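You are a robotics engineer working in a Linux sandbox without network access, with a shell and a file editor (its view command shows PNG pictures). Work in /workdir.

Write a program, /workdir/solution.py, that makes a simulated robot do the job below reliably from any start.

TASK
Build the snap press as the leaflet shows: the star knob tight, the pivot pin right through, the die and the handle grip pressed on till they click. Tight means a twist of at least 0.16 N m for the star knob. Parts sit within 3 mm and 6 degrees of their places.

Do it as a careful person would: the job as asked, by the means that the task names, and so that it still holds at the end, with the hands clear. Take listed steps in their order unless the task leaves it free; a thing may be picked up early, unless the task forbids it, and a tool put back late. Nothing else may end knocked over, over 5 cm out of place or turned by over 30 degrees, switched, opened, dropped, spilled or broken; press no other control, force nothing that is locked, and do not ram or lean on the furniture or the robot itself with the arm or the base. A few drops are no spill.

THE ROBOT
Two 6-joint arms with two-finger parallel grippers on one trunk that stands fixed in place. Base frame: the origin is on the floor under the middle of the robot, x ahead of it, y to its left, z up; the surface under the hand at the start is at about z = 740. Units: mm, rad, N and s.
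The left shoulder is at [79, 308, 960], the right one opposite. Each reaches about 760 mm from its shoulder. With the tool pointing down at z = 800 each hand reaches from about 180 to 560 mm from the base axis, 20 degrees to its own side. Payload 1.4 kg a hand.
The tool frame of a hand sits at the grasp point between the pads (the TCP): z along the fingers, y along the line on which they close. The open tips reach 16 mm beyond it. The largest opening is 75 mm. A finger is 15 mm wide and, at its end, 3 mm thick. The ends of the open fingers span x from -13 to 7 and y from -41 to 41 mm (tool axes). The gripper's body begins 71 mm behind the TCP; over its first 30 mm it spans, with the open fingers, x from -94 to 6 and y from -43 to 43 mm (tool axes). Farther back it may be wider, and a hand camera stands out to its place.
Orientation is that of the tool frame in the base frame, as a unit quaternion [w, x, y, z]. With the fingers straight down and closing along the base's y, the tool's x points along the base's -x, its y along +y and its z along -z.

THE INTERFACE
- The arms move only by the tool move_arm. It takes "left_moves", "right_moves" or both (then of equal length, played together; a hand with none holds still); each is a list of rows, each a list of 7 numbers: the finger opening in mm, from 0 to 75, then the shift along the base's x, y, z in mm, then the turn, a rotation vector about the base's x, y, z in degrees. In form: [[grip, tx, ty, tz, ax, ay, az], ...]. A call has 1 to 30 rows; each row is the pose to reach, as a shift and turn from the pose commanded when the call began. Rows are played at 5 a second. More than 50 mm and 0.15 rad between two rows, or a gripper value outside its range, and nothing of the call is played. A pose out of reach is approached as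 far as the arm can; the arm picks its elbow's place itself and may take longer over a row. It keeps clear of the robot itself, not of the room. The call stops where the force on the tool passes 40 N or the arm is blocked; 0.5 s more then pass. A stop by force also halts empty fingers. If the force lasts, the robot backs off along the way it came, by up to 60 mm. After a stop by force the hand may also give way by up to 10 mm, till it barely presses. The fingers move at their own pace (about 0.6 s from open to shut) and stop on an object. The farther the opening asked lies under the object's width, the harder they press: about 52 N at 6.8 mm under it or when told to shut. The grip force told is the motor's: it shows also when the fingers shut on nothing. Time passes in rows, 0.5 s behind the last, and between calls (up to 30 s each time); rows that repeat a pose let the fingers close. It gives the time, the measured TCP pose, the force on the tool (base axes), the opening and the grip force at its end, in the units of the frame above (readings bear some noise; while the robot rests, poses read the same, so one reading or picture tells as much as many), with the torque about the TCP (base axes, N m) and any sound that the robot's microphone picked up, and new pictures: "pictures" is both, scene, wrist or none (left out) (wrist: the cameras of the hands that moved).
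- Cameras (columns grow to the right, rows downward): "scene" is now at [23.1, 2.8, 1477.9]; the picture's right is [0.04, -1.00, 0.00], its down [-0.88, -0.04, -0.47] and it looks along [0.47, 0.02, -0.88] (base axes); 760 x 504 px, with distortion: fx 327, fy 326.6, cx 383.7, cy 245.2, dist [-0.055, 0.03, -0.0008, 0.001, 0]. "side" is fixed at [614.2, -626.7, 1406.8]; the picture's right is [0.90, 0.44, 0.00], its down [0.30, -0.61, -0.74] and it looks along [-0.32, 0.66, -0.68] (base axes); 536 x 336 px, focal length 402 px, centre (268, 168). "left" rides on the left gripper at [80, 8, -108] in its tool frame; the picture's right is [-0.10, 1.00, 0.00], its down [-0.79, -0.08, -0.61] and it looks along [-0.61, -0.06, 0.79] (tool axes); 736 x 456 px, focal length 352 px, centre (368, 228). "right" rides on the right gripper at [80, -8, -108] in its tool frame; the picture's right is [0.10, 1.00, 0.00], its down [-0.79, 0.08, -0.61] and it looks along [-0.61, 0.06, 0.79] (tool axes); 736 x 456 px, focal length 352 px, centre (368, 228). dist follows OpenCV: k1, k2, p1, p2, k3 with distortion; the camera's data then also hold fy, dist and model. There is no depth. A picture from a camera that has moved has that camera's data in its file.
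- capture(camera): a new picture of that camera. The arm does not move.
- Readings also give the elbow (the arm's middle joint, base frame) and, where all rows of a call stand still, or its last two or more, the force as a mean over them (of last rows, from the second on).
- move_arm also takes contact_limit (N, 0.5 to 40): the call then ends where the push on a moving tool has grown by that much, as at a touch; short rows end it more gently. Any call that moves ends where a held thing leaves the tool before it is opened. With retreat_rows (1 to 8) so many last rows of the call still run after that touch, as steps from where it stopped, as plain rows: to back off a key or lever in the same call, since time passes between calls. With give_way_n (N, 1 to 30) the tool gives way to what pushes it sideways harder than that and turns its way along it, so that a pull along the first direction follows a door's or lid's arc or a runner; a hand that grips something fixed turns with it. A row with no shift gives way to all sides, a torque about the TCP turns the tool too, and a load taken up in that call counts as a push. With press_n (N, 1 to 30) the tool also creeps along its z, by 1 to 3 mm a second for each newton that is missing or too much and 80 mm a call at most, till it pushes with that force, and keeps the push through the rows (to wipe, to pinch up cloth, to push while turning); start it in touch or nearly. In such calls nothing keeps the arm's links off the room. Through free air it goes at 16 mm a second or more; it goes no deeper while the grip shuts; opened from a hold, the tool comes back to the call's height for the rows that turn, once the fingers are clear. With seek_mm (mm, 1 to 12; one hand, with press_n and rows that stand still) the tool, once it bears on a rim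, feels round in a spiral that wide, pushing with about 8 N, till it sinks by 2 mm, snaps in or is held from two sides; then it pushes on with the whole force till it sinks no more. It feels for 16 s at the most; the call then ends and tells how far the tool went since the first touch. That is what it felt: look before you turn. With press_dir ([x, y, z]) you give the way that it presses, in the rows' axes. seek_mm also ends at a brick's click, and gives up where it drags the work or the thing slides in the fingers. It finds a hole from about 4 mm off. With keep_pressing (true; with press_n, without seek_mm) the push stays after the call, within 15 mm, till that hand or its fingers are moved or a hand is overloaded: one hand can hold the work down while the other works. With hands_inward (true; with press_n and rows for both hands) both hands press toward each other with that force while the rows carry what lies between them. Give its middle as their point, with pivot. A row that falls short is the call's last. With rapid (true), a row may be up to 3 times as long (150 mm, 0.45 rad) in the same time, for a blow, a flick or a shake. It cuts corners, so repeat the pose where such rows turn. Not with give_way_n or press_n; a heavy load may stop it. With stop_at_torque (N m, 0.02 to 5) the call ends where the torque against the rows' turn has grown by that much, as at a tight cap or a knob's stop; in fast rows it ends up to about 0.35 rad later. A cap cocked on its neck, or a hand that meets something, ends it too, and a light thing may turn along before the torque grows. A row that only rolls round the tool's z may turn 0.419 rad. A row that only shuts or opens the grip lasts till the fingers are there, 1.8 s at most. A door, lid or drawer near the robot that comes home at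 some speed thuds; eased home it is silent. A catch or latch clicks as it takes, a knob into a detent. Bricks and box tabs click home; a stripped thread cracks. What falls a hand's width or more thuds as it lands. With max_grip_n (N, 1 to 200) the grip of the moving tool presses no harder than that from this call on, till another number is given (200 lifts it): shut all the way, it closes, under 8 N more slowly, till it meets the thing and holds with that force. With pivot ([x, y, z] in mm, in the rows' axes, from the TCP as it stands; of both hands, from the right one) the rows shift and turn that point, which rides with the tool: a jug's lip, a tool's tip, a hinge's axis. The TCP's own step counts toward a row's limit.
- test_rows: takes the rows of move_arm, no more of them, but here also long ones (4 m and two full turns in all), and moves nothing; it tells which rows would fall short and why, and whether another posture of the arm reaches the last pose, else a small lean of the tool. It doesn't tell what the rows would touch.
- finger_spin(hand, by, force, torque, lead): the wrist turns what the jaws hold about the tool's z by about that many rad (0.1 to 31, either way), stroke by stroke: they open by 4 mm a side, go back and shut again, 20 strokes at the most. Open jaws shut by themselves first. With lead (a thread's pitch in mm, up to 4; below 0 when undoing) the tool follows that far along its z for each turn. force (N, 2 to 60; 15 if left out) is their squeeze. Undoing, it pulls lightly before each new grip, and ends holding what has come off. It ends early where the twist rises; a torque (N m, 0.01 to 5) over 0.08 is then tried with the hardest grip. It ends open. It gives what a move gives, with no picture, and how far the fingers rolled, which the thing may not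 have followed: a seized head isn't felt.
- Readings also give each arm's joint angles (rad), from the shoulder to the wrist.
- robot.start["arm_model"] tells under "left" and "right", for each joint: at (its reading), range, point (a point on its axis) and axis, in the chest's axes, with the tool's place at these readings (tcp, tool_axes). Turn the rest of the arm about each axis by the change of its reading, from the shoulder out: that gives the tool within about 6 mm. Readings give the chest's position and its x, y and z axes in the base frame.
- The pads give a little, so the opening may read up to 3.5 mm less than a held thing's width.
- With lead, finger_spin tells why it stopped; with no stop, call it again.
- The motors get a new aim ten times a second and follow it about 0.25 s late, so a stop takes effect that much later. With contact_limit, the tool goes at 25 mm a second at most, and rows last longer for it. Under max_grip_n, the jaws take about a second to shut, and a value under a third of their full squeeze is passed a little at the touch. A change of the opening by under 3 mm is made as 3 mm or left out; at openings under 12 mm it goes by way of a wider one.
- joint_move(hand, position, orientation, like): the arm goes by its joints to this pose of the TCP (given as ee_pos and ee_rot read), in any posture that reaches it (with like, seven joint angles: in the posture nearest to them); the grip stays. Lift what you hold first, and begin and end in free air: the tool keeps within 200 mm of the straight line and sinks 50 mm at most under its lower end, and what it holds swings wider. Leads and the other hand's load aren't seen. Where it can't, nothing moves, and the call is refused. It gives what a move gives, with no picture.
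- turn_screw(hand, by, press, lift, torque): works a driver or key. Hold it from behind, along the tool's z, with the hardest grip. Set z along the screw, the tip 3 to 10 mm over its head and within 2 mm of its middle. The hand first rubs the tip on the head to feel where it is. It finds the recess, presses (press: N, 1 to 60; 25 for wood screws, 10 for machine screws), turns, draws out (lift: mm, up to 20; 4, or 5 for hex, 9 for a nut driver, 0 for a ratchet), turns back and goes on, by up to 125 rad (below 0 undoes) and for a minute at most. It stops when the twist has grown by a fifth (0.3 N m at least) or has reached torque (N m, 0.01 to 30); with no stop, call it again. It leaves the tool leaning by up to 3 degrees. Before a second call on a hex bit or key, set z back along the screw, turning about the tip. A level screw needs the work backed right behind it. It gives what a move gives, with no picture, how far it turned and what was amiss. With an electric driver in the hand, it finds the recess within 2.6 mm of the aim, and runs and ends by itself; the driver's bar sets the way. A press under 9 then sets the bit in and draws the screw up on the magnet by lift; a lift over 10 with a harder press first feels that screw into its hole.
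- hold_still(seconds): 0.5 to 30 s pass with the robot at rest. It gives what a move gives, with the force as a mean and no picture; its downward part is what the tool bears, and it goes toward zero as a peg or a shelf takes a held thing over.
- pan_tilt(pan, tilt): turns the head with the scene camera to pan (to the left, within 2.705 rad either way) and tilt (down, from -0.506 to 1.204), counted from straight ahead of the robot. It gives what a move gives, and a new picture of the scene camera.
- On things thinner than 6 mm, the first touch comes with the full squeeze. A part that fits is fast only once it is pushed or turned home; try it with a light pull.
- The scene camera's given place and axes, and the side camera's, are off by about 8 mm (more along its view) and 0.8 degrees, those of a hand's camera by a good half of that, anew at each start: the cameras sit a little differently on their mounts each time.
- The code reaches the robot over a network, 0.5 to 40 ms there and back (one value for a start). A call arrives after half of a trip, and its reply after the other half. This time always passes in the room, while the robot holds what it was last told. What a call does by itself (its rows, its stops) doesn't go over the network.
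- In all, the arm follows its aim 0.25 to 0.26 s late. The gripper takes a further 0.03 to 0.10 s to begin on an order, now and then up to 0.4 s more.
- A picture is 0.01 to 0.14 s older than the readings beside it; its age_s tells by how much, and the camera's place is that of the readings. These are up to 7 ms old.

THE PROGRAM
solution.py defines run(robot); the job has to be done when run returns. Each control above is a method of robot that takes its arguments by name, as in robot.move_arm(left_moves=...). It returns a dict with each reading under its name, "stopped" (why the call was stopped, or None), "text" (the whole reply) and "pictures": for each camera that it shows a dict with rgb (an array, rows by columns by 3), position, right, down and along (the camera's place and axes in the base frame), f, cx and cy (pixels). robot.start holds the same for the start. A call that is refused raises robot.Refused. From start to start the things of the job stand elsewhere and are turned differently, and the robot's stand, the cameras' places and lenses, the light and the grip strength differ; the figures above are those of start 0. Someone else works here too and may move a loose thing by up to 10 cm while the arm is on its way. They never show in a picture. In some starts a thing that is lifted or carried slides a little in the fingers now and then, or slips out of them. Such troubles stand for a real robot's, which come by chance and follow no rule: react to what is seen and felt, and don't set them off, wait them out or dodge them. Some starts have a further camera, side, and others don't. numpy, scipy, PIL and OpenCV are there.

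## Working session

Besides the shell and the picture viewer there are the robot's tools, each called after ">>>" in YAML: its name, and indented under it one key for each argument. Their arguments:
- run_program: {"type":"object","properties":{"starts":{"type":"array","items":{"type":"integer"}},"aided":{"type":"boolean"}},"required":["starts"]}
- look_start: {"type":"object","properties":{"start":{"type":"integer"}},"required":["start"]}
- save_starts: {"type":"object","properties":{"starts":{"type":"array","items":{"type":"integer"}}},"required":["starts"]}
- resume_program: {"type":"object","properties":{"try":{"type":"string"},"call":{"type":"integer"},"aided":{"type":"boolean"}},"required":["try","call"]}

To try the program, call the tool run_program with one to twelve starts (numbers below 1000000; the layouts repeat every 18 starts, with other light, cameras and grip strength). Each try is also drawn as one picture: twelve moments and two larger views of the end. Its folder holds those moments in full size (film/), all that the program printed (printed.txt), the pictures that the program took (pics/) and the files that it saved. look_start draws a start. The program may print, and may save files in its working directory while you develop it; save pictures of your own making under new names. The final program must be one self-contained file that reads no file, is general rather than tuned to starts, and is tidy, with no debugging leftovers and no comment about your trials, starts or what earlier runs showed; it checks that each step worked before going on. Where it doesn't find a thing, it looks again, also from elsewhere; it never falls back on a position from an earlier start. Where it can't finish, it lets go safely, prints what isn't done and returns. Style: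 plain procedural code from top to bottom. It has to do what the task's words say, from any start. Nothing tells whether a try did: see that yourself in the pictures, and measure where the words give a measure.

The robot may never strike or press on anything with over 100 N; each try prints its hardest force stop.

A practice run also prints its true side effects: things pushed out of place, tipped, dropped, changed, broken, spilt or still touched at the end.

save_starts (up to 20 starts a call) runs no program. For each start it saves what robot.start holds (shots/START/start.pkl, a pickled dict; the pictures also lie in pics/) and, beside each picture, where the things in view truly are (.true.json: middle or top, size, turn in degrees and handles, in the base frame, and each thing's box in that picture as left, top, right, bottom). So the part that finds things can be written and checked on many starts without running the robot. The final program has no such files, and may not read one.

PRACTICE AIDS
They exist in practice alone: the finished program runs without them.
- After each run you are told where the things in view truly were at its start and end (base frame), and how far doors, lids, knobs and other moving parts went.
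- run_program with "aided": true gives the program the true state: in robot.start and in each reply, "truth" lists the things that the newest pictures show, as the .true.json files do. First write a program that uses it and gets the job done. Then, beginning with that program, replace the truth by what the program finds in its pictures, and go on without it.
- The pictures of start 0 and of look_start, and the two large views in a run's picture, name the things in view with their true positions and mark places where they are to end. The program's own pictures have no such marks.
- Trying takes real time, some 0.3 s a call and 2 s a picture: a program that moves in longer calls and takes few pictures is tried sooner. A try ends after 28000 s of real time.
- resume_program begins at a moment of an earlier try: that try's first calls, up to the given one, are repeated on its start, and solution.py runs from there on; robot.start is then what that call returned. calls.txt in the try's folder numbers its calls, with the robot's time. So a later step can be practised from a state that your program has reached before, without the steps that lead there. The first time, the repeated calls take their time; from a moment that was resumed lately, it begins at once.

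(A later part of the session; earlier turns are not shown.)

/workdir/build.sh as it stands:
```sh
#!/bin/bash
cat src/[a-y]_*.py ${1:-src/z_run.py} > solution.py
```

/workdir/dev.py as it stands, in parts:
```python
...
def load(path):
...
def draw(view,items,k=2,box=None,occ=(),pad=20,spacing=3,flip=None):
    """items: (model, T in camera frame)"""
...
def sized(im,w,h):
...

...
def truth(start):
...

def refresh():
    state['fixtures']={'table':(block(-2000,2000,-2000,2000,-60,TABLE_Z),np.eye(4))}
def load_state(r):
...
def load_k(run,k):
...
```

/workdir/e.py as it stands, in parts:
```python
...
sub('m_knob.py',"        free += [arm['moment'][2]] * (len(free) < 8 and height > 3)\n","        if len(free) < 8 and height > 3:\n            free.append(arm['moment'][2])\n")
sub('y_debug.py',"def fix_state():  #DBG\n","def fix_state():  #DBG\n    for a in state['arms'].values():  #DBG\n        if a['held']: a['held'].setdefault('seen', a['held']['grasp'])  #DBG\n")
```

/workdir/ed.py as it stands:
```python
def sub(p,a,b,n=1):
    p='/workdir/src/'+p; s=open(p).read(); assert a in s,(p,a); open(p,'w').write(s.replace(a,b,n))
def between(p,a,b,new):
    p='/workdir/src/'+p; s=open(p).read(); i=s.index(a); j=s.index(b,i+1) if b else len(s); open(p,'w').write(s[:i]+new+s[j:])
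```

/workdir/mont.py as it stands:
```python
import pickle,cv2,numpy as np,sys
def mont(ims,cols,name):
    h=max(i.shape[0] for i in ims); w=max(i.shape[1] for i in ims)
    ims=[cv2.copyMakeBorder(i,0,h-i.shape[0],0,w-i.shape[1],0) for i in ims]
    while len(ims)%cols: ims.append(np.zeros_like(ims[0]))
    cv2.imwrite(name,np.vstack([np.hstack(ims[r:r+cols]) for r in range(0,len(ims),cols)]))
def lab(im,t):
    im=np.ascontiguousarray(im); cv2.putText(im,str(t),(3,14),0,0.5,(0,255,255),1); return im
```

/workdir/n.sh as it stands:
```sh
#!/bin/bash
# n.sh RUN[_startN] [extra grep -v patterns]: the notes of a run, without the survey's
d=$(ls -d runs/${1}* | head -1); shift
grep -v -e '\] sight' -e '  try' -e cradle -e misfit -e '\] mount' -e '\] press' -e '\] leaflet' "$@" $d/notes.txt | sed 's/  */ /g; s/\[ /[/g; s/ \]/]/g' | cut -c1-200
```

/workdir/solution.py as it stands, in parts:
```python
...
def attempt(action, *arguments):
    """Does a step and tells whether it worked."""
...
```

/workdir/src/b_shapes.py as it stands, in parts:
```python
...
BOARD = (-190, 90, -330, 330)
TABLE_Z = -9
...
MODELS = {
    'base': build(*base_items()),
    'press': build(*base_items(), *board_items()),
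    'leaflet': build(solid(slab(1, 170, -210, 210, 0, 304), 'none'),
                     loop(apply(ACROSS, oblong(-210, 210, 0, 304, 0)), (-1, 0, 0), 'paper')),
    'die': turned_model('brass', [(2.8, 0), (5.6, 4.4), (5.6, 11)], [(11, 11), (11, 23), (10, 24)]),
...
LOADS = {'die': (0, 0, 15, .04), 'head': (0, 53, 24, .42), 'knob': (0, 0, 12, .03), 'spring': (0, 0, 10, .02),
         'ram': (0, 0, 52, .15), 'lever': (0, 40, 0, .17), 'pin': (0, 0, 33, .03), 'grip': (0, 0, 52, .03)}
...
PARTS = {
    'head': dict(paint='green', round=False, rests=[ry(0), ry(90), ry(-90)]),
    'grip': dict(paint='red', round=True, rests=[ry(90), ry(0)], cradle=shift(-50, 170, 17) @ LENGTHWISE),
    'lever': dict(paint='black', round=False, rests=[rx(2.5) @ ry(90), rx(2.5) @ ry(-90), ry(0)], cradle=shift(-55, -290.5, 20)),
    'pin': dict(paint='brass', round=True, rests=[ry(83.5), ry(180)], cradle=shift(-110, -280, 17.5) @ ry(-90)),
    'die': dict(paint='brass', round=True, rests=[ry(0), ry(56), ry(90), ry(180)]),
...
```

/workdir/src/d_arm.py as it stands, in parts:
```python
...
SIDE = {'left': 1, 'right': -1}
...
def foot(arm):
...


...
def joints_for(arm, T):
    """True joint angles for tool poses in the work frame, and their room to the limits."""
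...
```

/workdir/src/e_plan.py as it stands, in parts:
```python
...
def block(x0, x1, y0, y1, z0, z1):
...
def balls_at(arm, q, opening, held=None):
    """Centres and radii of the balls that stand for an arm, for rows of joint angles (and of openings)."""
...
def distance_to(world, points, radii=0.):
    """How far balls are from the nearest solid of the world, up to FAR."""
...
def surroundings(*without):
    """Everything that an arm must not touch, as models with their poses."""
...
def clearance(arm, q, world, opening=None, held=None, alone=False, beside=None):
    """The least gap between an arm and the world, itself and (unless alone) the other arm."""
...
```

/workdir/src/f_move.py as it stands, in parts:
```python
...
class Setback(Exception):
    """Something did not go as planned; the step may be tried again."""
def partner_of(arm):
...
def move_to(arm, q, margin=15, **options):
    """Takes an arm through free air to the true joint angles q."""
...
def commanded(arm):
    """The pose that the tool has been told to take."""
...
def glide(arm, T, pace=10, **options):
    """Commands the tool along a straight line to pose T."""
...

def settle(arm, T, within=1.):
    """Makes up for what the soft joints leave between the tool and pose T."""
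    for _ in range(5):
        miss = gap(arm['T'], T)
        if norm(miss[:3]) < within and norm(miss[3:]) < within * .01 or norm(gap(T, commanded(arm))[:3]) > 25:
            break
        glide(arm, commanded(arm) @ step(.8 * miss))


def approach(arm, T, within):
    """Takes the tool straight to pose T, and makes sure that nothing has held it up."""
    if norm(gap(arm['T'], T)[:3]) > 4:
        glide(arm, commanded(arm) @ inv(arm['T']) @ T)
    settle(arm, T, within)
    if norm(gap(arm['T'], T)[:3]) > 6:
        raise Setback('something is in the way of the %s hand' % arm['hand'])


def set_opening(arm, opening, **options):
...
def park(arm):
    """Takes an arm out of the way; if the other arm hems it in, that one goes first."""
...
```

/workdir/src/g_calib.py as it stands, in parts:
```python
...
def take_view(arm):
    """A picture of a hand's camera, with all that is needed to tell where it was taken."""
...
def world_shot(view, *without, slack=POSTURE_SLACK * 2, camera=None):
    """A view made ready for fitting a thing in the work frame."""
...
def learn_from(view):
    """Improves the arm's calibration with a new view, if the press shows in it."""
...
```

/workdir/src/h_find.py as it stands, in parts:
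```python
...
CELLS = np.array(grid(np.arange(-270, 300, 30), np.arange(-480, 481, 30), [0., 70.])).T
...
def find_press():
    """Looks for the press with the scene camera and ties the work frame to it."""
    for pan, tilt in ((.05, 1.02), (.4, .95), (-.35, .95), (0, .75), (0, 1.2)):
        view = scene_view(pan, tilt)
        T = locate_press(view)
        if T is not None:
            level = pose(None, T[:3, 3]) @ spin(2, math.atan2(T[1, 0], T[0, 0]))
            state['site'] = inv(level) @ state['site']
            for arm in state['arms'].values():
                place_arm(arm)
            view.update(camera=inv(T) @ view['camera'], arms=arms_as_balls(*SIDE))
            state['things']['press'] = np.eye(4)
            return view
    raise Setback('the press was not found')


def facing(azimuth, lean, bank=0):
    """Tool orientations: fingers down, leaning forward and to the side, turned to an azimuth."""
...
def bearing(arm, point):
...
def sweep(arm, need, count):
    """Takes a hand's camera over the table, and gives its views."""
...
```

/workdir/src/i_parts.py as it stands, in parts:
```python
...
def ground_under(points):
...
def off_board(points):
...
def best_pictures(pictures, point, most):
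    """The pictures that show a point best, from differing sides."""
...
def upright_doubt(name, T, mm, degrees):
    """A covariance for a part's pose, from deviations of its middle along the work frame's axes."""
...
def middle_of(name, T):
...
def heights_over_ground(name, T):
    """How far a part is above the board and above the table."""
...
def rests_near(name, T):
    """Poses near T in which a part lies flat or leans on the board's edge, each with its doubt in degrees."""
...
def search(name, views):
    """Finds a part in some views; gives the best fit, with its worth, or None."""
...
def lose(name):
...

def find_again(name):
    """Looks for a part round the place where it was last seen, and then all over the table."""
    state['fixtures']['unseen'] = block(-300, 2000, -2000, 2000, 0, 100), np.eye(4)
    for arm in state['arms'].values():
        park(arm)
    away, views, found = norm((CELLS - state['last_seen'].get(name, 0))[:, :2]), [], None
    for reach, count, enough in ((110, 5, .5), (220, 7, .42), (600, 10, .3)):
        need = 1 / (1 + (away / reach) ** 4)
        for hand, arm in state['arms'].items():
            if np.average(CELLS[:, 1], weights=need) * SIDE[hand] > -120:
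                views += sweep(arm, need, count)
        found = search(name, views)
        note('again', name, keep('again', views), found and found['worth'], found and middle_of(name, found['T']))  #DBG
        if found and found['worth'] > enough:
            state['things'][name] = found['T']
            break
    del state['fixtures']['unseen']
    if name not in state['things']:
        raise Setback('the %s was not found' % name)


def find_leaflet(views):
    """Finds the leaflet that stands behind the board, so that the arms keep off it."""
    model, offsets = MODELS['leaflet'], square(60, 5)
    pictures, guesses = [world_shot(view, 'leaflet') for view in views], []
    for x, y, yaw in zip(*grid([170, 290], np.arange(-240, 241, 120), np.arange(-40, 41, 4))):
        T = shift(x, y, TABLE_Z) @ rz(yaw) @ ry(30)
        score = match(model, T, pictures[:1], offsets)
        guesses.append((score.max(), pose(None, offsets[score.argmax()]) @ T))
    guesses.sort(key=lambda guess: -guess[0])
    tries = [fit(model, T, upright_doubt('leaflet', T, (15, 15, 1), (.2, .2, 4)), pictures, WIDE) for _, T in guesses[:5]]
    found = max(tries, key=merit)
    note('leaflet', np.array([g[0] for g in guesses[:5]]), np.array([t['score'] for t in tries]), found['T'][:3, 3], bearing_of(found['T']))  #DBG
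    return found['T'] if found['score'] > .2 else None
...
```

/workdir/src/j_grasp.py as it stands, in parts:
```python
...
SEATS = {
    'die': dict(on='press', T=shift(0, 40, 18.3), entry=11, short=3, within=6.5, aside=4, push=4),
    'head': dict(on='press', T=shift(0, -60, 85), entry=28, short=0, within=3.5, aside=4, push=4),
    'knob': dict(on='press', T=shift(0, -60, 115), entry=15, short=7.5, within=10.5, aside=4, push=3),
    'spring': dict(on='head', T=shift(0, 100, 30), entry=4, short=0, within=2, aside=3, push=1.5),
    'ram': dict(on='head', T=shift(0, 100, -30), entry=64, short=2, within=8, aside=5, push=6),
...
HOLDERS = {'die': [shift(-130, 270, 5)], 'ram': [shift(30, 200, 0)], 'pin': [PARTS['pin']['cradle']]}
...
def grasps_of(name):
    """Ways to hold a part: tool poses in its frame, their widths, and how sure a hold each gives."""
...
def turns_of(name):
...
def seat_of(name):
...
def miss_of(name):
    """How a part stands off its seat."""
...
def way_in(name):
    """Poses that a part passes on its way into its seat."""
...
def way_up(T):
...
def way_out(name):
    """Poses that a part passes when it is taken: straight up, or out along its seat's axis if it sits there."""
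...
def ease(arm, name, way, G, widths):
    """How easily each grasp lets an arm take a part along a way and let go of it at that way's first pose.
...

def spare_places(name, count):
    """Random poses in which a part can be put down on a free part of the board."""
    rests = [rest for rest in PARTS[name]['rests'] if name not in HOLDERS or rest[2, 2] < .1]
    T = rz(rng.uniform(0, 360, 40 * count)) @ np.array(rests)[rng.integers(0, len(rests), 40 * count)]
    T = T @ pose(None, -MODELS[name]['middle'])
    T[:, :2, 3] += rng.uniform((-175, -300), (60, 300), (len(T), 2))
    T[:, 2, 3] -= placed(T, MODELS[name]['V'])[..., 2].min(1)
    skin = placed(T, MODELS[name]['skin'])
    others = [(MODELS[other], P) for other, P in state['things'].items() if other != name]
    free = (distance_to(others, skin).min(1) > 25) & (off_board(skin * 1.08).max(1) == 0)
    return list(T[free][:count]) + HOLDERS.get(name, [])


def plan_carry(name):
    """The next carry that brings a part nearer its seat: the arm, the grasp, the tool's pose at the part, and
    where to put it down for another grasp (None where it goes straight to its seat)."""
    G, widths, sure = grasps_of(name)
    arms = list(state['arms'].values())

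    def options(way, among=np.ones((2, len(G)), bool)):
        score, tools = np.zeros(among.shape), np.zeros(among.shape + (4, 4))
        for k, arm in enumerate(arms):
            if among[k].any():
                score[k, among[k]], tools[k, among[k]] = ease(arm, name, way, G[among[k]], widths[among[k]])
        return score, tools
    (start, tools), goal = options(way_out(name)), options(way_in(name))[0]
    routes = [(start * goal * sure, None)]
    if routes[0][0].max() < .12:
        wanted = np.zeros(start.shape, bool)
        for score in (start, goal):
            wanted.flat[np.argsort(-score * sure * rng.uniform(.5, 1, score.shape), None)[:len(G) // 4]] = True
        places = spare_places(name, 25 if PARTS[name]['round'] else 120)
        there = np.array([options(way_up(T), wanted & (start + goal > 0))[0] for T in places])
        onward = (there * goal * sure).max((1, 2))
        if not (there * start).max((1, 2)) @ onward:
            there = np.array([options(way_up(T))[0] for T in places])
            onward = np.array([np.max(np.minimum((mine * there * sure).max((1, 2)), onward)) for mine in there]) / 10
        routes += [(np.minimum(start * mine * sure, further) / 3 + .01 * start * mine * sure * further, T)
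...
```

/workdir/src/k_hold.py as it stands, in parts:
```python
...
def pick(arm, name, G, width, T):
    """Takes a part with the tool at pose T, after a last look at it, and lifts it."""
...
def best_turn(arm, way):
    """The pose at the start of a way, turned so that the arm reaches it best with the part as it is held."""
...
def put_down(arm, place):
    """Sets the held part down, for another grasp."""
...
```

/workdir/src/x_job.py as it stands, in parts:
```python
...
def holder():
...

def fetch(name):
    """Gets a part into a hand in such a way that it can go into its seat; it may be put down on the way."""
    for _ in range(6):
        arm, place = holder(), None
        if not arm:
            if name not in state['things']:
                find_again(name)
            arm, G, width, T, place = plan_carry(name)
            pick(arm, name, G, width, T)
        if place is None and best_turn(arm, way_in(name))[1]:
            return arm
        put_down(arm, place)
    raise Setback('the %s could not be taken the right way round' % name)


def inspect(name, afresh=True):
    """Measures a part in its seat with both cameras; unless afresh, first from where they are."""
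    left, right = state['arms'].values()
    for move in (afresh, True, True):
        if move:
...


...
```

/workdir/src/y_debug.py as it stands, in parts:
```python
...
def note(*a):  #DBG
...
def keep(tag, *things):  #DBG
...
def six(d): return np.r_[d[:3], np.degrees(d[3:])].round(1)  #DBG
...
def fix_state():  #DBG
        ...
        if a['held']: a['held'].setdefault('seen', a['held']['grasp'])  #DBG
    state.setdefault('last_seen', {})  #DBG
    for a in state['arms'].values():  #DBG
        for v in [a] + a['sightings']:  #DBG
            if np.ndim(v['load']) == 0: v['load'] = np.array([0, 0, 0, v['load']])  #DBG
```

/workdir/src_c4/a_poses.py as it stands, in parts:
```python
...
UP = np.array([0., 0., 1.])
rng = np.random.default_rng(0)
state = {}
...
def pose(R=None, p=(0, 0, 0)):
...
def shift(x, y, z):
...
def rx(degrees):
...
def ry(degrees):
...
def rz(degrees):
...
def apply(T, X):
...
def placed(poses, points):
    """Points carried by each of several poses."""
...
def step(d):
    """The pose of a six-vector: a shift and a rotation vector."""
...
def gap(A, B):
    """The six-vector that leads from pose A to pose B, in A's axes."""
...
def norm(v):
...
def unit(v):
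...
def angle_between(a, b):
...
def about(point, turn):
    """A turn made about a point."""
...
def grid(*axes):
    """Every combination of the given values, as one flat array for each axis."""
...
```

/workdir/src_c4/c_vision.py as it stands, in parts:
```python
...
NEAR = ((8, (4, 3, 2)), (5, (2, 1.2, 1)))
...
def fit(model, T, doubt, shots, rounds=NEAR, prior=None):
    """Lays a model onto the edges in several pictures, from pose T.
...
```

View /workdir/v/a.png

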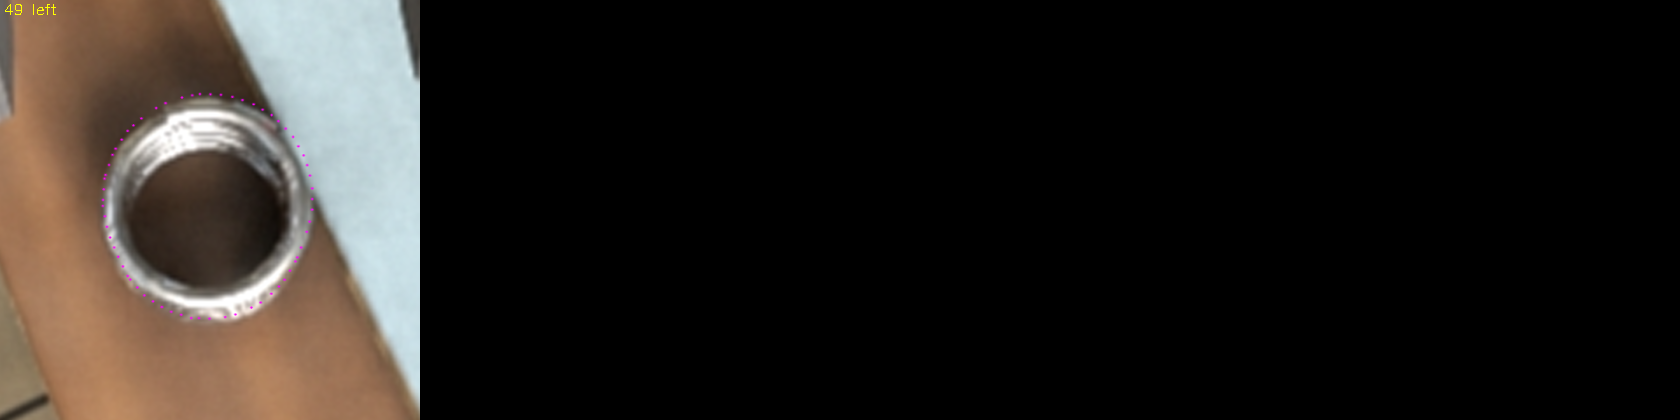

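```bash
cd /workdir && grep -n "BOARD\|fixtures" src/*.py | cut -c1-170; cat > t25.py <<'E'
from dev import *
load_k('033_start64',49); print(state['fixtures'].keys())
arm=state['arms']['left']; T=arm['T']@shift(0,0,45)
c,r=balls_at(arm,joints_for(arm,T)[0],44); c=c[0]; i=np.argsort(c[:,2]-r)[:4]; print(c[i],r[i], state['things']['spring'][:3,3])
E
python3 t25.py
```

```text
src/b_shapes.py:98:BOARD = (-190, 90, -330, 330)
src/b_shapes.py:115:    rim = oblong(*BOARD, 0)
src/e_plan.py:70:    return things + robot + list(state['fixtures'].values())
src/h_find.py:201:    state.update(robot=robot, arms={}, things={}, fixtures={}, last_seen={}, clicked=False, site=shift(0, 0, TABLE_Z - 740))
src/h_find.py:202:    state['fixtures']['table'] = block(-2000, 2000, -2000, 2000, -60, TABLE_Z), np.eye(4)
src/i_parts.py:37:        top, rim = [cover(view, [(block(*BOARD, z, 0), look)]) for z in (-.1, TABLE_Z)]
src/i_parts.py:83:    on_board = np.all((points[..., :2] > BOARD[::2]) & (points[..., :2] < BOARD[1::2]), -1)
src/i_parts.py:88:    return norm(points[..., :2] - np.clip(points[..., :2], BOARD[::2], BOARD[1::2]))
src/i_parts.py:188:    edge = np.abs(middle[[0, 0, 1, 1]] - BOARD).argmin()
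src/i_parts.py:256:    state['fixtures']['unseen'] = block(-300, 2000, -2000, 2000, 0, 100), np.eye(4)
src/i_parts.py:270:    del state['fixtures']['unseen']
src/x_job.py:7:    things, fixtures = state['things'], state['fixtures']
src/x_job.py:8:    fixtures['unseen'] = block(200, 2000, -2000, 2000, 0, 140), np.eye(4)
src/x_job.py:12:    fixtures['unseen'] = block(-300, 2000, -2000, 2000, 0, 125), np.eye(4)
src/x_job.py:14:        fixtures[side * beyond] = block(-300, 2000, *sorted((side * beyond, side * 2000)), 0, height), np.eye(4)
src/x_job.py:17:        fixtures['leaflet'] = block(190, 2000, -2000, 2000, 0, 280), np.eye(4)
src/x_job.py:21:    del fixtures['unseen']
dict_keys(['table', 520, 700, -520, -700])
[[-225.52   96.49   -1.84]
 [-181.09   80.56   -1.84]
 [-226.96   92.47   -0.7 ]
 [-182.53   76.54   -0.69]] [1.6 1.6 1.6 1.6] [-204.66   88.42   -9.07]
```

```bash
cd /workdir && python3 - <<'E'
from ed import *
sub('h_find.py',"""            state['things']['press'] = np.eye(4)
""","""            state['things']['press'] = np.eye(4)
            state['fixtures']['board'] = block(*BOARD, TABLE_Z, 0), np.eye(4)
""")
between('i_parts.py','def find_again(name):','def find_leaflet','''def look_round(need, count):
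    """Views of the table's cells from the hands that are near them, kept high over whatever lies there."""
    state['fixtures']['unseen'] = block(-300, 2000, -2000, 2000, 0, 100), np.eye(4)
    try:
        for arm in state['arms'].values():
            park(arm)
        aside = np.average(CELLS[:, 1], weights=need)
        return [view for hand, arm in state['arms'].items() if aside * SIDE[hand] > -120 for view in sweep(arm, need, count)]
    finally:
        del state['fixtures']['unseen']


def find_again(name):
    """Looks for a part round the place where it was last seen, and then all over the table."""
    away, views = norm((CELLS - state['last_seen'].get(name, 0))[:, :2]), []
    for reach, count, enough in ((110, 5, .5), (220, 7, .42), (600, 10, .3)):
        views += look_round(1 / (1 + (away / reach) ** 4), count)
        found = search(name, views)
        note('again', name, keep('again', views), found and found['worth'], found and middle_of(name, found['T']))  #DBG
        if found and found['worth'] > enough:
            state['things'][name] = found['T']
            return
    raise Setback('the %s was not found' % name)


''')
sub('y_debug.py',"""    state.setdefault('last_seen', {})  #DBG
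""","""    state.setdefault('last_seen', {})  #DBG
    state['fixtures'].pop('unseen', 0); state['fixtures']['board'] = block(*BOARD, TABLE_Z, 0), np.eye(4)  #DBG
""")
s=open('dev.py').read().replace("state['fixtures']={'table':(block(-2000,2000,-2000,2000,-60,TABLE_Z),np.eye(4))}","state['fixtures']={'table':(block(-2000,2000,-2000,2000,-60,TABLE_Z),np.eye(4)),'board':(block(*BOARD,TABLE_Z,0),np.eye(4))}"); open('dev.py','w').write(s)
E
cat > t25.py <<'E'
from dev import *
import dev
dev.note=lambda *a:None
for run,k,name in (('033_start59',4,'die'),('033_start59',5,'die'),('033_start64',51,'spring'),('033_start64',52,'spring')):
    views=load_k(run,k)[0]; t=time.time(); f=search(name,views); print(run,len(views),f and (round(f['worth'],2),middle_of(name,f['T']),angle_between(UP,f['T'][:3,2])),time.time()-t)
E
python3 t25.py; cat t16.py; ls states; ./n.sh 033_start59 | head -16
```

```text
033_start59 5 (np.float64(0.41), array([-88.71, 294.48,   8.17]), np.float64(65.16990538099671)) 1.4347376823425293
033_start59 12 (np.float64(0.53), array([-90.65, 293.06,  10.83]), np.float64(90.01691377377573)) 2.105274200439453
033_start64 10 (np.float64(0.62), array([-203.72,   85.72,    3.7 ]), np.float64(21.699376897367607)) 3.0924251079559326
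033_start64 24 (np.float64(0.6), array([-204.01,   87.03,    3.32]), np.float64(21.29730778076777)) 5.251873731613159
from dev import *
import dev,sys
np.set_printoptions(precision=2,suppress=True,linewidth=200)
t0=time.time()
for n in SEATS: G,w,s=grasps_of(n); print(n,len(G),np.unique(w,return_counts=True),s.max().round(2),round(time.time()-t0,1))
for r in sys.argv[1].split(','):
    load_state(r)
    print('layout',r,inv(state['site'])[:3,3].round())
    for name in (sys.argv[2].split(',') if len(sys.argv)>2 else SEATS):
        for other in list(SEATS)[:list(SEATS).index(name)]: state['things'][other]=seat_of(other)
        for k in range(4):
            t0=time.time()
            try: arm,G,w,T,place=plan_carry(name)
            except Setback as e: print('   FAIL',e); break
            if time.time()-t0>6: print('   time',round(time.time()-t0))
            if place is None: break
            state['things'][name]=place
0.pkl
1.pkl
10.pkl
11.pkl
12.pkl
13.pkl
15.pkl
16.pkl
2.pkl
3.pkl
4.pkl
5.pkl
6.pkl
7.pkl
8.pkl
9.pkl
[21 10] TEXT ['right hand out of reach, approached as far as the arm can: row 14 (row 14: joint 4 at its end (1 is at the shoulder); short by 3.0 mm and 0.052 rad)'] {}
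[21 10] STOP right None ['right hand out of reach, approached as far as the arm can: row 14 (row 14: joint 4 at its end (1 is at the shoulder); short by 3.0 mm and 0.052 rad)'] [3.49 2.12 1.3] [0.34 0
[32 19] found head 0.58 [-189.28 -17.4 43.37]
[32 19] found grip 0.91 [-49.84 220.09 17.13]
[32 19] found lever 0.96 [-55.29 -237.29 19.85]
[32 19] found pin 0.81 [-135.1 -280.23 17.53]
[32 22] found die 0.61 [-118.52 312.86 11.89]
[32 30] found ram 0.68 [76.97 37.64 44.7]
[32 34] found spring 0.6 [20.2 280.87 9.76]
[32 39] found knob 0.67 [-172.18 -197.05 11.57]
[32 39] k001@59
[32 40] plan die left direct score 0.46 start 1.0 goal 0.94 sure 0.49 w 22.0 lean 41.75 best [1. 0.] [1. 0.71]
[34 41] last look die k002@62 0.0 36 [0.24 0. 0.]
[36 41] SETBACK the die is not where it was k003@64
[44 41] again die k004@77 None None
[53 43] again die k005@93 None None
```

```bash
cd /workdir && cat > t25.py <<'E'
from dev import *
import dev
views=load_k('033_start64',52)[0]; name='spring'
pictures=[world_shot(v,name) for v in views]
T=shift(-204.3,87.5,-9); ch=best_pictures(pictures,middle_of(name,T),10)
f=fit(MODELS[name],T,upright_doubt(name,T,(5,5,.4),(.4,.4,10)),ch,NEAR[1:]); print(f['score'],f['count'],middle_of(name,f['T']))
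dev.note=lambda *a:None
g=search(name,views); print(g['score'],g['count'],g['T'][:3,2],[ (P[:3,2],d) for P,d in rests_near(name,g['T'])])
ims=[]
for F in (f,g):
  for p in ch[:6]:
    ims.append(sized(draw(p['view'],[(MODELS[name],p['look']@F['T'])],k=6,box='auto',occ=p['others'],pad=8),240,240))
mont(ims,6,'v/a.png')
E
python3 t25.py; (timeout 560 python3 t16.py 0,1,2,3,4,5,6,7 > /tmp/p1.txt & timeout 560 python3 t16.py 8,9,10,11,12,13,15,16 > /tmp/p2.txt; wait); head -8 /tmp/p1.txt; cat /tmp/p1.txt /tmp/p2.txt | grep -e layout -e FAIL -e time -e 'plan' | awk '/layout/{printf "\n%s %s %s %s %s: ",$1,$2,$3,$4,$5; next} /FAIL/{printf "FAIL(%s) ", $NF; next} /time/{printf "t%s ",$2; next} {for(i=1;i<=NF;i++) if($i=="score") s=$(i+1); printf "%s%s %s ", $2, ($4=="direct"?"":"*"), s}'
```

```text
0.6203887169304333 298 [-203.74   86.98    0.84]
0.5961135106513538 297 [-0.32  0.18  0.93] [(array([-0.,  0.,  1.]), 0.4), (array([-0.37,  0.  ,  0.93]), 2.0)]
die 493 (array([22.]), array([493])) 0.82 0.0
head 3075 (array([28., 30., 38.]), array([1089,  899, 1087])) 0.99 2.0
knob 500 (array([31.]), array([500])) 1.0 2.0
spring 500 (array([28.]), array([500])) 1.0 2.1
ram 236 (array([16.2, 29. ]), array([ 56, 180])) 0.95 2.1
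lever 3180 (array([10.9, 11.4, 24. ]), array([1767,  661,  752])) 1.0 2.7
pin 477 (array([15.]), array([477])) 0.83 2.7
grip 428 (array([23.]), array([428])) 1.0 2.7

layout 0 [445. -51. 745.]: die 0.44 head* 0.06 t11 head 0.18 knob 0.99 spring 0.67 ram 0.14 lever 0.38 pin 0.21 grip 0.58 
layout 1 [446. -3. 756.]: die 0.49 head* 0.22 t19 head 0.66 knob 0.93 spring 0.34 ram 0.13 lever 0.47 pin 0.23 grip 0.55 
layout 2 [482. 108. 746.]: die 0.49 head 0.68 knob 0.99 spring 0.69 ram 0.14 lever 0.38 pin 0.36 grip 0.49 
layout 3 [484. -8. 739.]: die 0.44 head 0.81 knob* 0.34 t13 knob 1.0 spring 0.67 ram 0.14 lever 0.42 pin 0.28 grip 0.53 
layout 4 [487. -2. 756.]: die 0.44 head 0.99 knob 0.99 spring 0.67 ram 0.18 lever 0.42 pin 0.38 grip 0.52 
layout 5 [531. 91. 754.]: die 0.44 head 0.92 knob 0.99 spring 0.67 ram 0.08 lever 0.36 pin 0.44 grip 0.58 
layout 6 [479. 156. 734.]: die 0.24 head 0.55 knob 0.99 spring 0.67 ram 0.08 lever 0.38 pin 0.32 grip 0.56 
layout 7 [492. 38. 760.]: die 0.42 head 0.66 knob 0.42 spring 0.67 ram 0.14 lever 0.72 pin 0.3 grip 0.61 
layout 8 [524. 90. 743.]: die 0.44 head 0.92 knob 0.99 spring 0.62 ram 0.14 lever 0.38 pin 0.44 grip 0.61 
layout 9 [528. 51. 757.]: die 0.38 head* 0.22 t11 head 0.66 knob 0.99 spring 0.67 ram* 0.04 ram 0.18 lever 0.31 pin 0.47 grip 0.57 
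layout 10 [467. 159. 751.]: die 0.49 head 0.63 knob 0.99 spring 0.0 FAIL(spring) ram 0.11 lever 0.43 pin 0.38 grip 0.54 
layout 11 [440. -5. 760.]: die 0.49 head 0.98 knob 0.99 spring 0.23 ram 0.14 lever 0.49 pin 0.3 grip 0.49 
layout 12 [499. 54. 754.]: die 0.49 head 0.66 knob 0.99 spring 0.67 ram* 0.0 ram 0.09 lever 0.38 pin 0.31 grip 0.51 
layout 13 [481. 53. 766.]: die 0.49 head* 0.04 head 0.52 knob 0.99 spring 0.47 ram 0.14 lever 0.43 pin 0.31 grip 0.5 
layout 15 [595. 54. 749.]: die 0.35 head 0.66 knob 0.99 spring 0.0 FAIL(spring) ram 0.14 lever 0.28 pin 0.51 grip 0.54 
layout 16 [480. 52. 740.]: die* 0.07 die 0.22 head 0.64 knob 0.99 spring 0.67 ram 0.18 lever 0.46 pin 0.38 grip 0.52 
```

View /workdir/v/a.png

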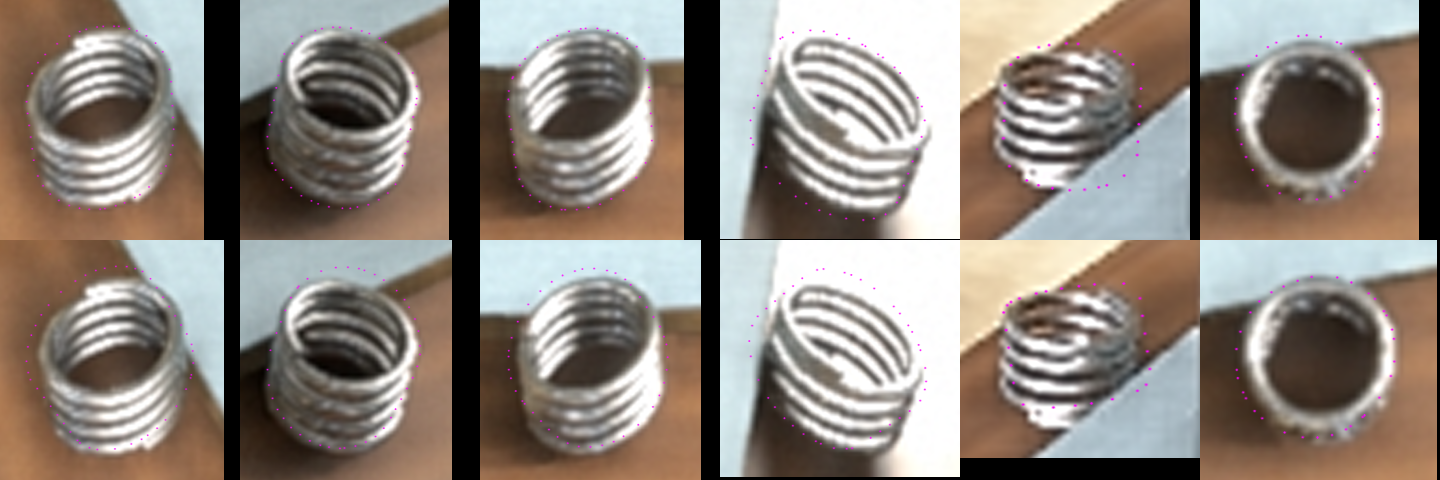

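```bash
cd /workdir && python3 - <<'E'
from ed import *
between('i_parts.py',"    poses = [(flat, .4)]","def fit_resting","""    poses = [(flat, apply(flat, MODELS[name]['V'])[:, 2].min() - ground_under(apply(flat, LOADS[name][:3])), .4)]
    edge = np.abs(middle[[0, 0, 1, 1]] - BOARD).argmin()
    for angle in np.arange(1, 40):
        leaning = about(middle, [ry(-angle), ry(angle), rx(angle), rx(-angle)][edge]) @ flat
        on_board, on_table = heights_over_ground(name, leaning)
        if on_table <= on_board:
            if on_board - on_table < 2:
                poses.append((leaning, on_table, 2.))
            break
    return [(shift(0, 0, -height) @ P, degrees) for P, height, degrees in poses if abs(height) < 6]


""")
E
python3 t25.py | head -2; cat > t26.py <<'E'
from dev import *
for r in (10,15):
    load_state(r); name='spring'
    for other in list(SEATS)[:list(SEATS).index(name)]: state['things'][other]=seat_of(other)
    T=state['things'][name]; print(r,T[:3,3],T[:3,2],truth(r)['spring'],{k:middle_of(k,P).round() for k,P in state['things'].items() if k!='press' and norm(middle_of(k,P)-T[:3,3])<150})
    G,w,s=grasps_of(name)
    for arm in state['arms'].values():
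        tools=T@turns_of(name)[:,None]@G; q,room=joints_for(arm,tools); print(arm['hand'],'room',room.max(),(room>.04).sum(), norm((T[:3,3]-foot(arm)[:3,3])[:2]))
        ok=room>.04
        if ok.any():
            for o in (0,8,16): c=clearance(arm,q[ok],surroundings(name),28+o,alone=True); print('  clear',o,c.max(),(c>0).sum())
        print('  ease',ease(arm,name,way_out(name),G,w)[0].max())
E
python3 t26.py
```

```text
0.6203887169304333 298 [-203.74   86.98    0.84]
0.639602647373746 299 [0. 0. 1.] [(array([0., 0., 1.]), 0.4), (array([-0.39,  0.  ,  0.92]), 2.0)]
10 [-204.65   88.05   -9.02] [0. 0. 1.] (array([-205.,   88.,    1.]), 0, -90.0) {'ram': array([-153.,   63.,   44.]), 'spring': array([-205.,   88.,    1.])}
left room 0.9082734115735689 3229 224.44859295709395
  clear 0 0.2543042141008196 3
  clear 8 -0.6635274377467 0
  clear 16 -1.7473326685430504 0
  ease 0.0
right room 1.1281263006820321 857 578.4330840988913
  clear 0 0.18555158781755487 2
  clear 8 -0.938602670055932 0
  clear 16 -2.6633104069856253 0
  ease 0.0
15 [177.73 273.72  -9.  ] [0. 0. 1.] (array([176., 273.,   1.]), 0, -3.0) {'spring': array([178., 274.,   1.])}
left room 0.6802577538802166 336 688.7496005523793
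  clear 0 -9.384193285828378 0
  clear 8 -9.384193285828378 0
  clear 16 -9.384193285828378 0
  ease 0.0
right room -1.6264286108281283 0 929.9406114717519
  ease 0.0
```

```bash
cd /workdir && cat > t26.py <<'E'
from dev import *
for r in (10,15):
    load_state(r); name='spring'
    for other in list(SEATS)[:list(SEATS).index(name)]: state['things'][other]=seat_of(other)
    T=state['things'][name]; print(r,state['things'].get('leaflet'))
    G,w,s=grasps_of(name)
    for arm in state['arms'].values():
        tools=T@turns_of(name)[:,None]@G; q,room=joints_for(arm,tools); ok=room>.04
        if not ok.any(): continue
        items={**{k:(MODELS[k],P) for k,P in state['things'].items() if k!=name},**state['fixtures']}
        C={k:np.minimum(clearance(arm,q[ok],[it],44,alone=True),clearance(arm,q[ok],[it],28,alone=True)) for k,it in items.items()}
        for k in C:
            rest=np.min([c for j,c in C.items() if j!=k],0)
            if rest.max()>0: j=rest.argmax(); print('  ',arm['hand'],'without',k,rest.max().round(1),(rest>2).sum(),'its gap',C[k][j].round(1),'z',tools[ok][j,:3,2],'y',tools[ok][j,:3,1])
E
python3 t26.py; python3 - <<'E'
import cv2,glob,numpy as np
ims=[cv2.imread(glob.glob(f'/workdir/shots/{r}/pics/*scene.png')[0]) for r in (10,15)]
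s=[glob.glob(f'/workdir/shots/{r}/pics/*side.png') for r in (10,15)]; print(s)
cv2.imwrite('/workdir/v/a.png',np.hstack(ims))
E
```

```text
10 [[  0.87  -0.05   0.5  158.68]
 [  0.04   1.     0.02  36.99]
 [ -0.5    0.     0.87  -9.09]
 [  0.     0.     0.     1.  ]]
   left without press 3.7 3 its gap 40.0 z [ 0.51 -0.12 -0.85] y [ 0.23  0.97 -0.  ]
   left without leaflet 3.7 3 its gap 40.0 z [ 0.51 -0.12 -0.85] y [ 0.23  0.97 -0.  ]
   left without head 3.7 3 its gap 40.0 z [ 0.51 -0.12 -0.85] y [ 0.23  0.97 -0.  ]
   left without grip 3.7 3 its gap 40.0 z [ 0.51 -0.12 -0.85] y [ 0.23  0.97 -0.  ]
   left without lever 3.7 3 its gap 40.0 z [ 0.51 -0.12 -0.85] y [ 0.23  0.97 -0.  ]
   left without pin 3.7 3 its gap 40.0 z [ 0.51 -0.12 -0.85] y [ 0.23  0.97 -0.  ]
   left without die 3.7 3 its gap 40.0 z [ 0.51 -0.12 -0.85] y [ 0.23  0.97 -0.  ]
   left without ram 7.3 32 its gap -12.5 z [ 0.12  0.   -0.99] y [-0.03  1.   -0.  ]
   left without knob 3.7 3 its gap 40.0 z [ 0.51 -0.12 -0.85] y [ 0.23  0.97 -0.  ]
   left without table 4.7 15 its gap 1.9 z [ 0.6   0.02 -0.8 ] y [-0.03  1.   -0.  ]
   left without board 5.9 159 its gap -3.1 z [ 0.2   0.37 -0.91] y [ 0.88 -0.48 -0.  ]
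   right without press 5.4 5 its gap 40.0 z [ 0.51  0.01 -0.86] y [ 0.03 -1.    0.  ]
   right without leaflet 5.4 5 its gap 40.0 z [ 0.51  0.01 -0.86] y [ 0.03 -1.    0.  ]
   right without head 5.4 5 its gap 40.0 z [ 0.51  0.01 -0.86] y [ 0.03 -1.    0.  ]
   right without grip 5.4 5 its gap 40.0 z [ 0.51  0.01 -0.86] y [ 0.03 -1.    0.  ]
   right without lever 5.4 5 its gap 40.0 z [ 0.51  0.01 -0.86] y [ 0.03 -1.    0.  ]
   right without pin 5.4 5 its gap 40.0 z [ 0.51  0.01 -0.86] y [ 0.03 -1.    0.  ]
   right without die 5.4 5 its gap 40.0 z [ 0.51  0.01 -0.86] y [ 0.03 -1.    0.  ]
   right without ram 5.4 7 its gap 33.7 z [ 0.51  0.01 -0.86] y [ 0.03 -1.    0.  ]
   right without knob 5.4 5 its gap 40.0 z [ 0.51  0.01 -0.86] y [ 0.03 -1.    0.  ]
   right without table 9.4 101 its gap -41.9 z [ 0.91  0.03 -0.4 ] y [ 0.03 -1.    0.  ]
   right without board 5.6 5 its gap 5.4 z [ 0.51  0.01 -0.86] y [ 0.03 -1.    0.  ]
15 [[  0.85  -0.16   0.49 166.36]
 [  0.14   0.99   0.08 -32.29]
 [ -0.5    0.     0.87  -8.95]
 [  0.     0.     0.     1.  ]]
   left without table 7.6 21 its gap -38.3 z [ 0.81 -0.5  -0.3 ] y [ 0.53  0.85 -0.  ]
[['/workdir/shots/10/pics/000_side.png'], ['/workdir/shots/15/pics/000_side.png']]
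```

View /workdir/v/a.png

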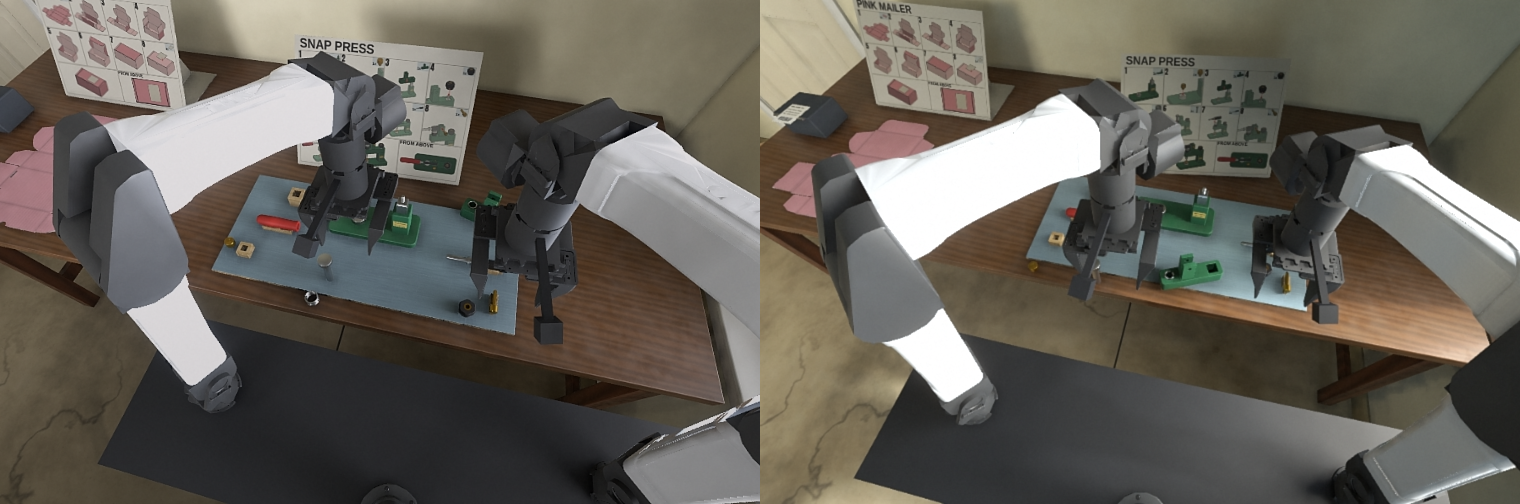

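```bash
cd /workdir && cat > t26.py <<'E'
from dev import *
import collections
D=collections.defaultdict(list)
for f in glob.glob('runs/03[23]*/k*_hold.pkl')+glob.glob('runs/03[23]*/k*_look.pkl'):
    state.clear(); state.update(pickle.load(open(f,'rb'))[0])
    for a in state['arms'].values(): D[a['held']['name'] if a['held'] else '-'].append(norm(gap(a['T'],commanded(a))[:3]))
for k,v in D.items(): print(k,len(v),np.percentile(v,[50,90,99,100]))
E
python3 t26.py
```

```text
lever 28 [ 4.08  7.02 11.28 11.97]
- 306 [3.02 5.08 8.03 8.24]
spring 26 [2.34 4.08 6.49 6.93]
head 44 [3.34 5.59 7.16 7.16]
grip 17 [3.4  4.85 5.12 5.15]
knob 58 [2.96 4.55 5.73 5.86]
pin 13 [4.13 5.14 5.29 5.3 ]
die 43 [2.67 4.38 5.34 5.52]
ram 15 [3.64 5.53 6.32 6.41]
```

```bash
cd /workdir && python3 - <<'E'
from ed import *
between('f_move.py','def settle(','def approach(','''def settle(arm, T, within=1.):
    """Makes up for what the soft joints leave between the tool and pose T; gives up where it bears on something."""
    for _ in range(5):
        miss = gap(arm['T'], T)
        if norm(miss[:3]) < within and norm(miss[3:]) < within * .01:
            return
        glide(arm, commanded(arm) @ step(.8 * miss))
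        if norm(gap(arm['T'], commanded(arm))[:3]) > 13:
            note('bears', arm['hand'], six(gap(T, arm['T'])), arm['force'])  #DBG
            glide(arm, arm['T'])
            return


''')
between('j_grasp.py','def spare_places(','def plan_carry','''def spare_places(name, count, away_from=None):
    """Random poses in which a part can be put down on a free part of the board."""
    rests = [rest for rest in PARTS[name]['rests'] if name not in HOLDERS or rest[2, 2] < .1]
    T = rz(rng.uniform(0, 360, 40 * count)) @ np.array(rests)[rng.integers(0, len(rests), 40 * count)]
    T = T @ pose(None, -MODELS[name]['middle'])
    T[:, :2, 3] += rng.uniform((-175, -300), (60, 300), (len(T), 2))
    T[:, 2, 3] -= placed(T, MODELS[name]['V'])[..., 2].min(1)
    skin = placed(T, MODELS[name]['skin'])
    others = [(MODELS[other], P) for other, P in state['things'].items() if other != name]
    free = (distance_to(others, skin).min(1) > 25) & (off_board(skin * 1.08).max(1) == 0)
    places = list(T[free]) if away_from is None else list(T[free & (norm(skin - away_from).min(1) > 150)])
    return places[:count] + HOLDERS.get(name, [])


''')
sub('j_grasp.py','''def plan_carry(name):
    """The next carry that brings a part nearer its seat: the arm, the grasp, the tool's pose at the part, and
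    where to put it down for another grasp (None where it goes straight to its seat)."""''','''def plan_carry(name, away_from=None):
    """The next carry that brings a part nearer its seat, or away from a point: the arm, the grasp, the tool's pose
    at the part, and where to put it down for another grasp (None where it goes straight to its seat)."""''')
sub('j_grasp.py',"routes = [(start * goal * sure, None)]","routes = [(start * goal * sure * (away_from is None), None)]")
sub('j_grasp.py',"places = spare_places(name, 25 if PARTS[name]['round'] else 120)","places = spare_places(name, 25 if PARTS[name]['round'] else 120, away_from)")
open('src/k_room.py','w').write('''

# ------------------------------------------------------------------ parts that no hand can take

def within_reach(name, way):
    """How easily a part can be taken along a way, from 0 to 1."""
    G, widths, sure = grasps_of(name)
    return max(np.max(ease(arm, name, way, G, widths)[0] * sure) for arm in state['arms'].values())


def plan_nudge(name, way):
    """An arm, and its tool's pose just behind a part, for pushing that along a way with closed fingers; or None."""
    T, n, options = state['things'][name], 6000, []
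    centre, skin, ahead = apply(T, LOADS[name][:3]), apply(T, MODELS[name]['skin']), unit(way)
    for arm in state['arms'].values():
        tips = centre - ahead * (np.max((centre - skin) @ ahead) + rng.uniform(5, 25, (n, 1))) + rng.normal(0, 4, (n, 3))
        tips[:, 2] = skin[:, 2].min() + rng.uniform(5, 13, n)
        tools = facing(bearing(arm, centre) + rng.uniform(-60, 60, n), rng.uniform(0, 60, n)) @ rz(rng.uniform(-110, 110, n))
        tools[:, :3, 3] = tips - 14 * tools[:, :3, 2]
        q, room = joints_for(arm, np.array([tools, tools @ shift(0, 0, -40), pose(None, way) @ tools]))
        balls, radii = balls_at(arm, q[0], 0)
        away = distance_to([(MODELS[name], T)], balls, radii)
        touch = balls[np.arange(n), away.argmin(1)] - centre
        fit_for_it = (np.abs(away.min(1) - 4.5) < 1.5) & (np.abs(np.cross(touch, ahead)[:, 2]) < 3)
        for k in np.nonzero(fit_for_it & (room.min(0) > .04) & (np.ptp(q, axis=0).max(1) < 1.8))[0]:
            if min(*clearance(arm, q[:, k], surroundings(name), 0, alone=True), *clearance(arm, q[1, k], surroundings(), 0, alone=True)) > 3:
                options.append((touch[k, 2] / 40 + tools[k, 2, 2], arm, tools[k]))
    return min(options, key=lambda option: option[0])[1:] if options else None


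def nudge(name):
    """Pushes a part to where it can be taken, but no farther from the board."""
    T, skin = state['things'][name], apply(state['things'][name], MODELS[name]['skin'])
    ways = [length * rz(angle)[:3, 0] for angle, length in zip(*grid(np.arange(0, 360, 30), [35, 60]))]
    ways = [way for way in ways if off_board(middle_of(name, T) + way) < off_board(middle_of(name, T)) + 1
            and distance_to(surroundings(name), np.linspace(skin, skin + way, 8) + UP).min() > -1.5]
    gains = [within_reach(name, way_up(pose(None, way - 5 * unit(way)) @ T)) / norm(way) ** .3 for way in ways]
    for k in np.argsort(gains)[::-1]:
        plan = gains[k] and plan_nudge(name, ways[k])
        if plan:
            break
    else:
        raise Setback('no hand gets at the ' + name)
    arm, start = plan
    note('nudge', name, arm['hand'], ways[k], gains[k], start[:3, 2], start[:3, 3] - middle_of(name, T))  #DBG
    park(partner_of(arm))
    set_opening(arm, 0, max_grip_n=200)
    move_to(arm, joints_for(arm, start @ shift(0, 0, -40))[0])
    learn_from(take_view(arm))
    approach(arm, start @ shift(0, 0, -15), 2)
    try:
        for share in np.linspace(0, 1, 7):
            approach(arm, pose(None, share * ways[k]) @ start, 1.5)
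    finally:
        state['things'][name] = pose(None, arm['T'][:3, 3] - start[:3, 3]) @ T
        glide(arm, shift(0, 0, 45) @ arm['T'])
        lose(name)


def make_room(name):
    """Makes a part easier to get at, by taking away a neighbour that is in the way or by nudging it."""
    things, here = state['things'], middle_of(name, state['things'][name])
    for other in [other for other in PARTS if other != name and other in things]:
        if norm(middle_of(other, things[other]) - here) < 200 and norm(miss_of(other)[:3]) > 20:
            T = things.pop(other)
            freed = within_reach(name, way_out(name)) > .05
            things[other] = T
            if freed and within_reach(other, way_out(other)):
                arm, G, width, T, place = plan_carry(other, away_from=here)
                pick(arm, other, G, width, T)
                put_down(arm, place)
                return
    nudge(name)
''')
between('x_job.py','def fetch(','def inspect(','''def fetch(name):
    """Gets a part into a hand in such a way that it can go into its seat; it may be put down on the way."""
    for _ in range(8):
        arm, place = holder(), None
        if not arm:
            if name not in state['things']:
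                find_again(name)
            if within_reach(name, way_out(name)) < .05:
                make_room(name)
                continue
            arm, G, width, T, place = plan_carry(name)
            pick(arm, name, G, width, T)
        if place is None and arm['held']['name'] == name and best_turn(arm, way_in(name))[1]:
            return arm
        put_down(arm, place)
    raise Setback('the %s could not be taken the right way round' % name)


''')
E
cat > t26.py <<'E'
from dev import *
import dev
class Stop(Exception): pass
def stop(*a,**k): raise Stop
dev.park=stop
for r in (10,15):
    load_state(r); name='spring'
    for other in list(SEATS)[:list(SEATS).index(name)]: state['things'][other]=seat_of(other)
    t=time.time(); print(within_reach(name,way_out(name)))
    for f in (make_room,nudge):
        try: f(name)
        except Stop: pass
        except Setback as e: print(e)
        print(time.time()-t)
E
python3 t26.py
```

```text
0.0
plan ram left [ 30. 200.   0.] score 0.14 start 1.0 goal 0.4 sure 0.46 w 29.0 lean 9.87 best [1. 1.] [1. 0.]
4.296261787414551
nudge spring left [ 0. 60.  0.] 0.19 [ 0.23 -0.01 -0.97] [ -5.04 -24.46  13.  ]
10.638779163360596
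0.0
nudge spring left [-30.    51.96   0.  ] 0.04 [ 0.77 -0.04 -0.64] [  6.64 -30.86  11.73]
1.9258766174316406
nudge spring left [-51.96  30.     0.  ] 0.07 [ 0.72  0.32 -0.62] [ 21.46 -22.15  10.73]
3.606067419052124
```

```bash
cd /workdir && python3 - <<'E'
from ed import *
sub('x_job.py',"    for _ in range(8):\n        arm, place","    for turn in range(9):\n        arm, place")
sub('x_job.py',"""            if within_reach(name, way_out(name)) < .05:
                make_room(name)
""","""            if turn < 4 and within_reach(name, way_out(name)) < .05:
                attempt(make_room, name)
""")
E
./build.sh; python3 -c "import ast;ast.parse(open('solution.py').read())"
```

```text
(no output)
```

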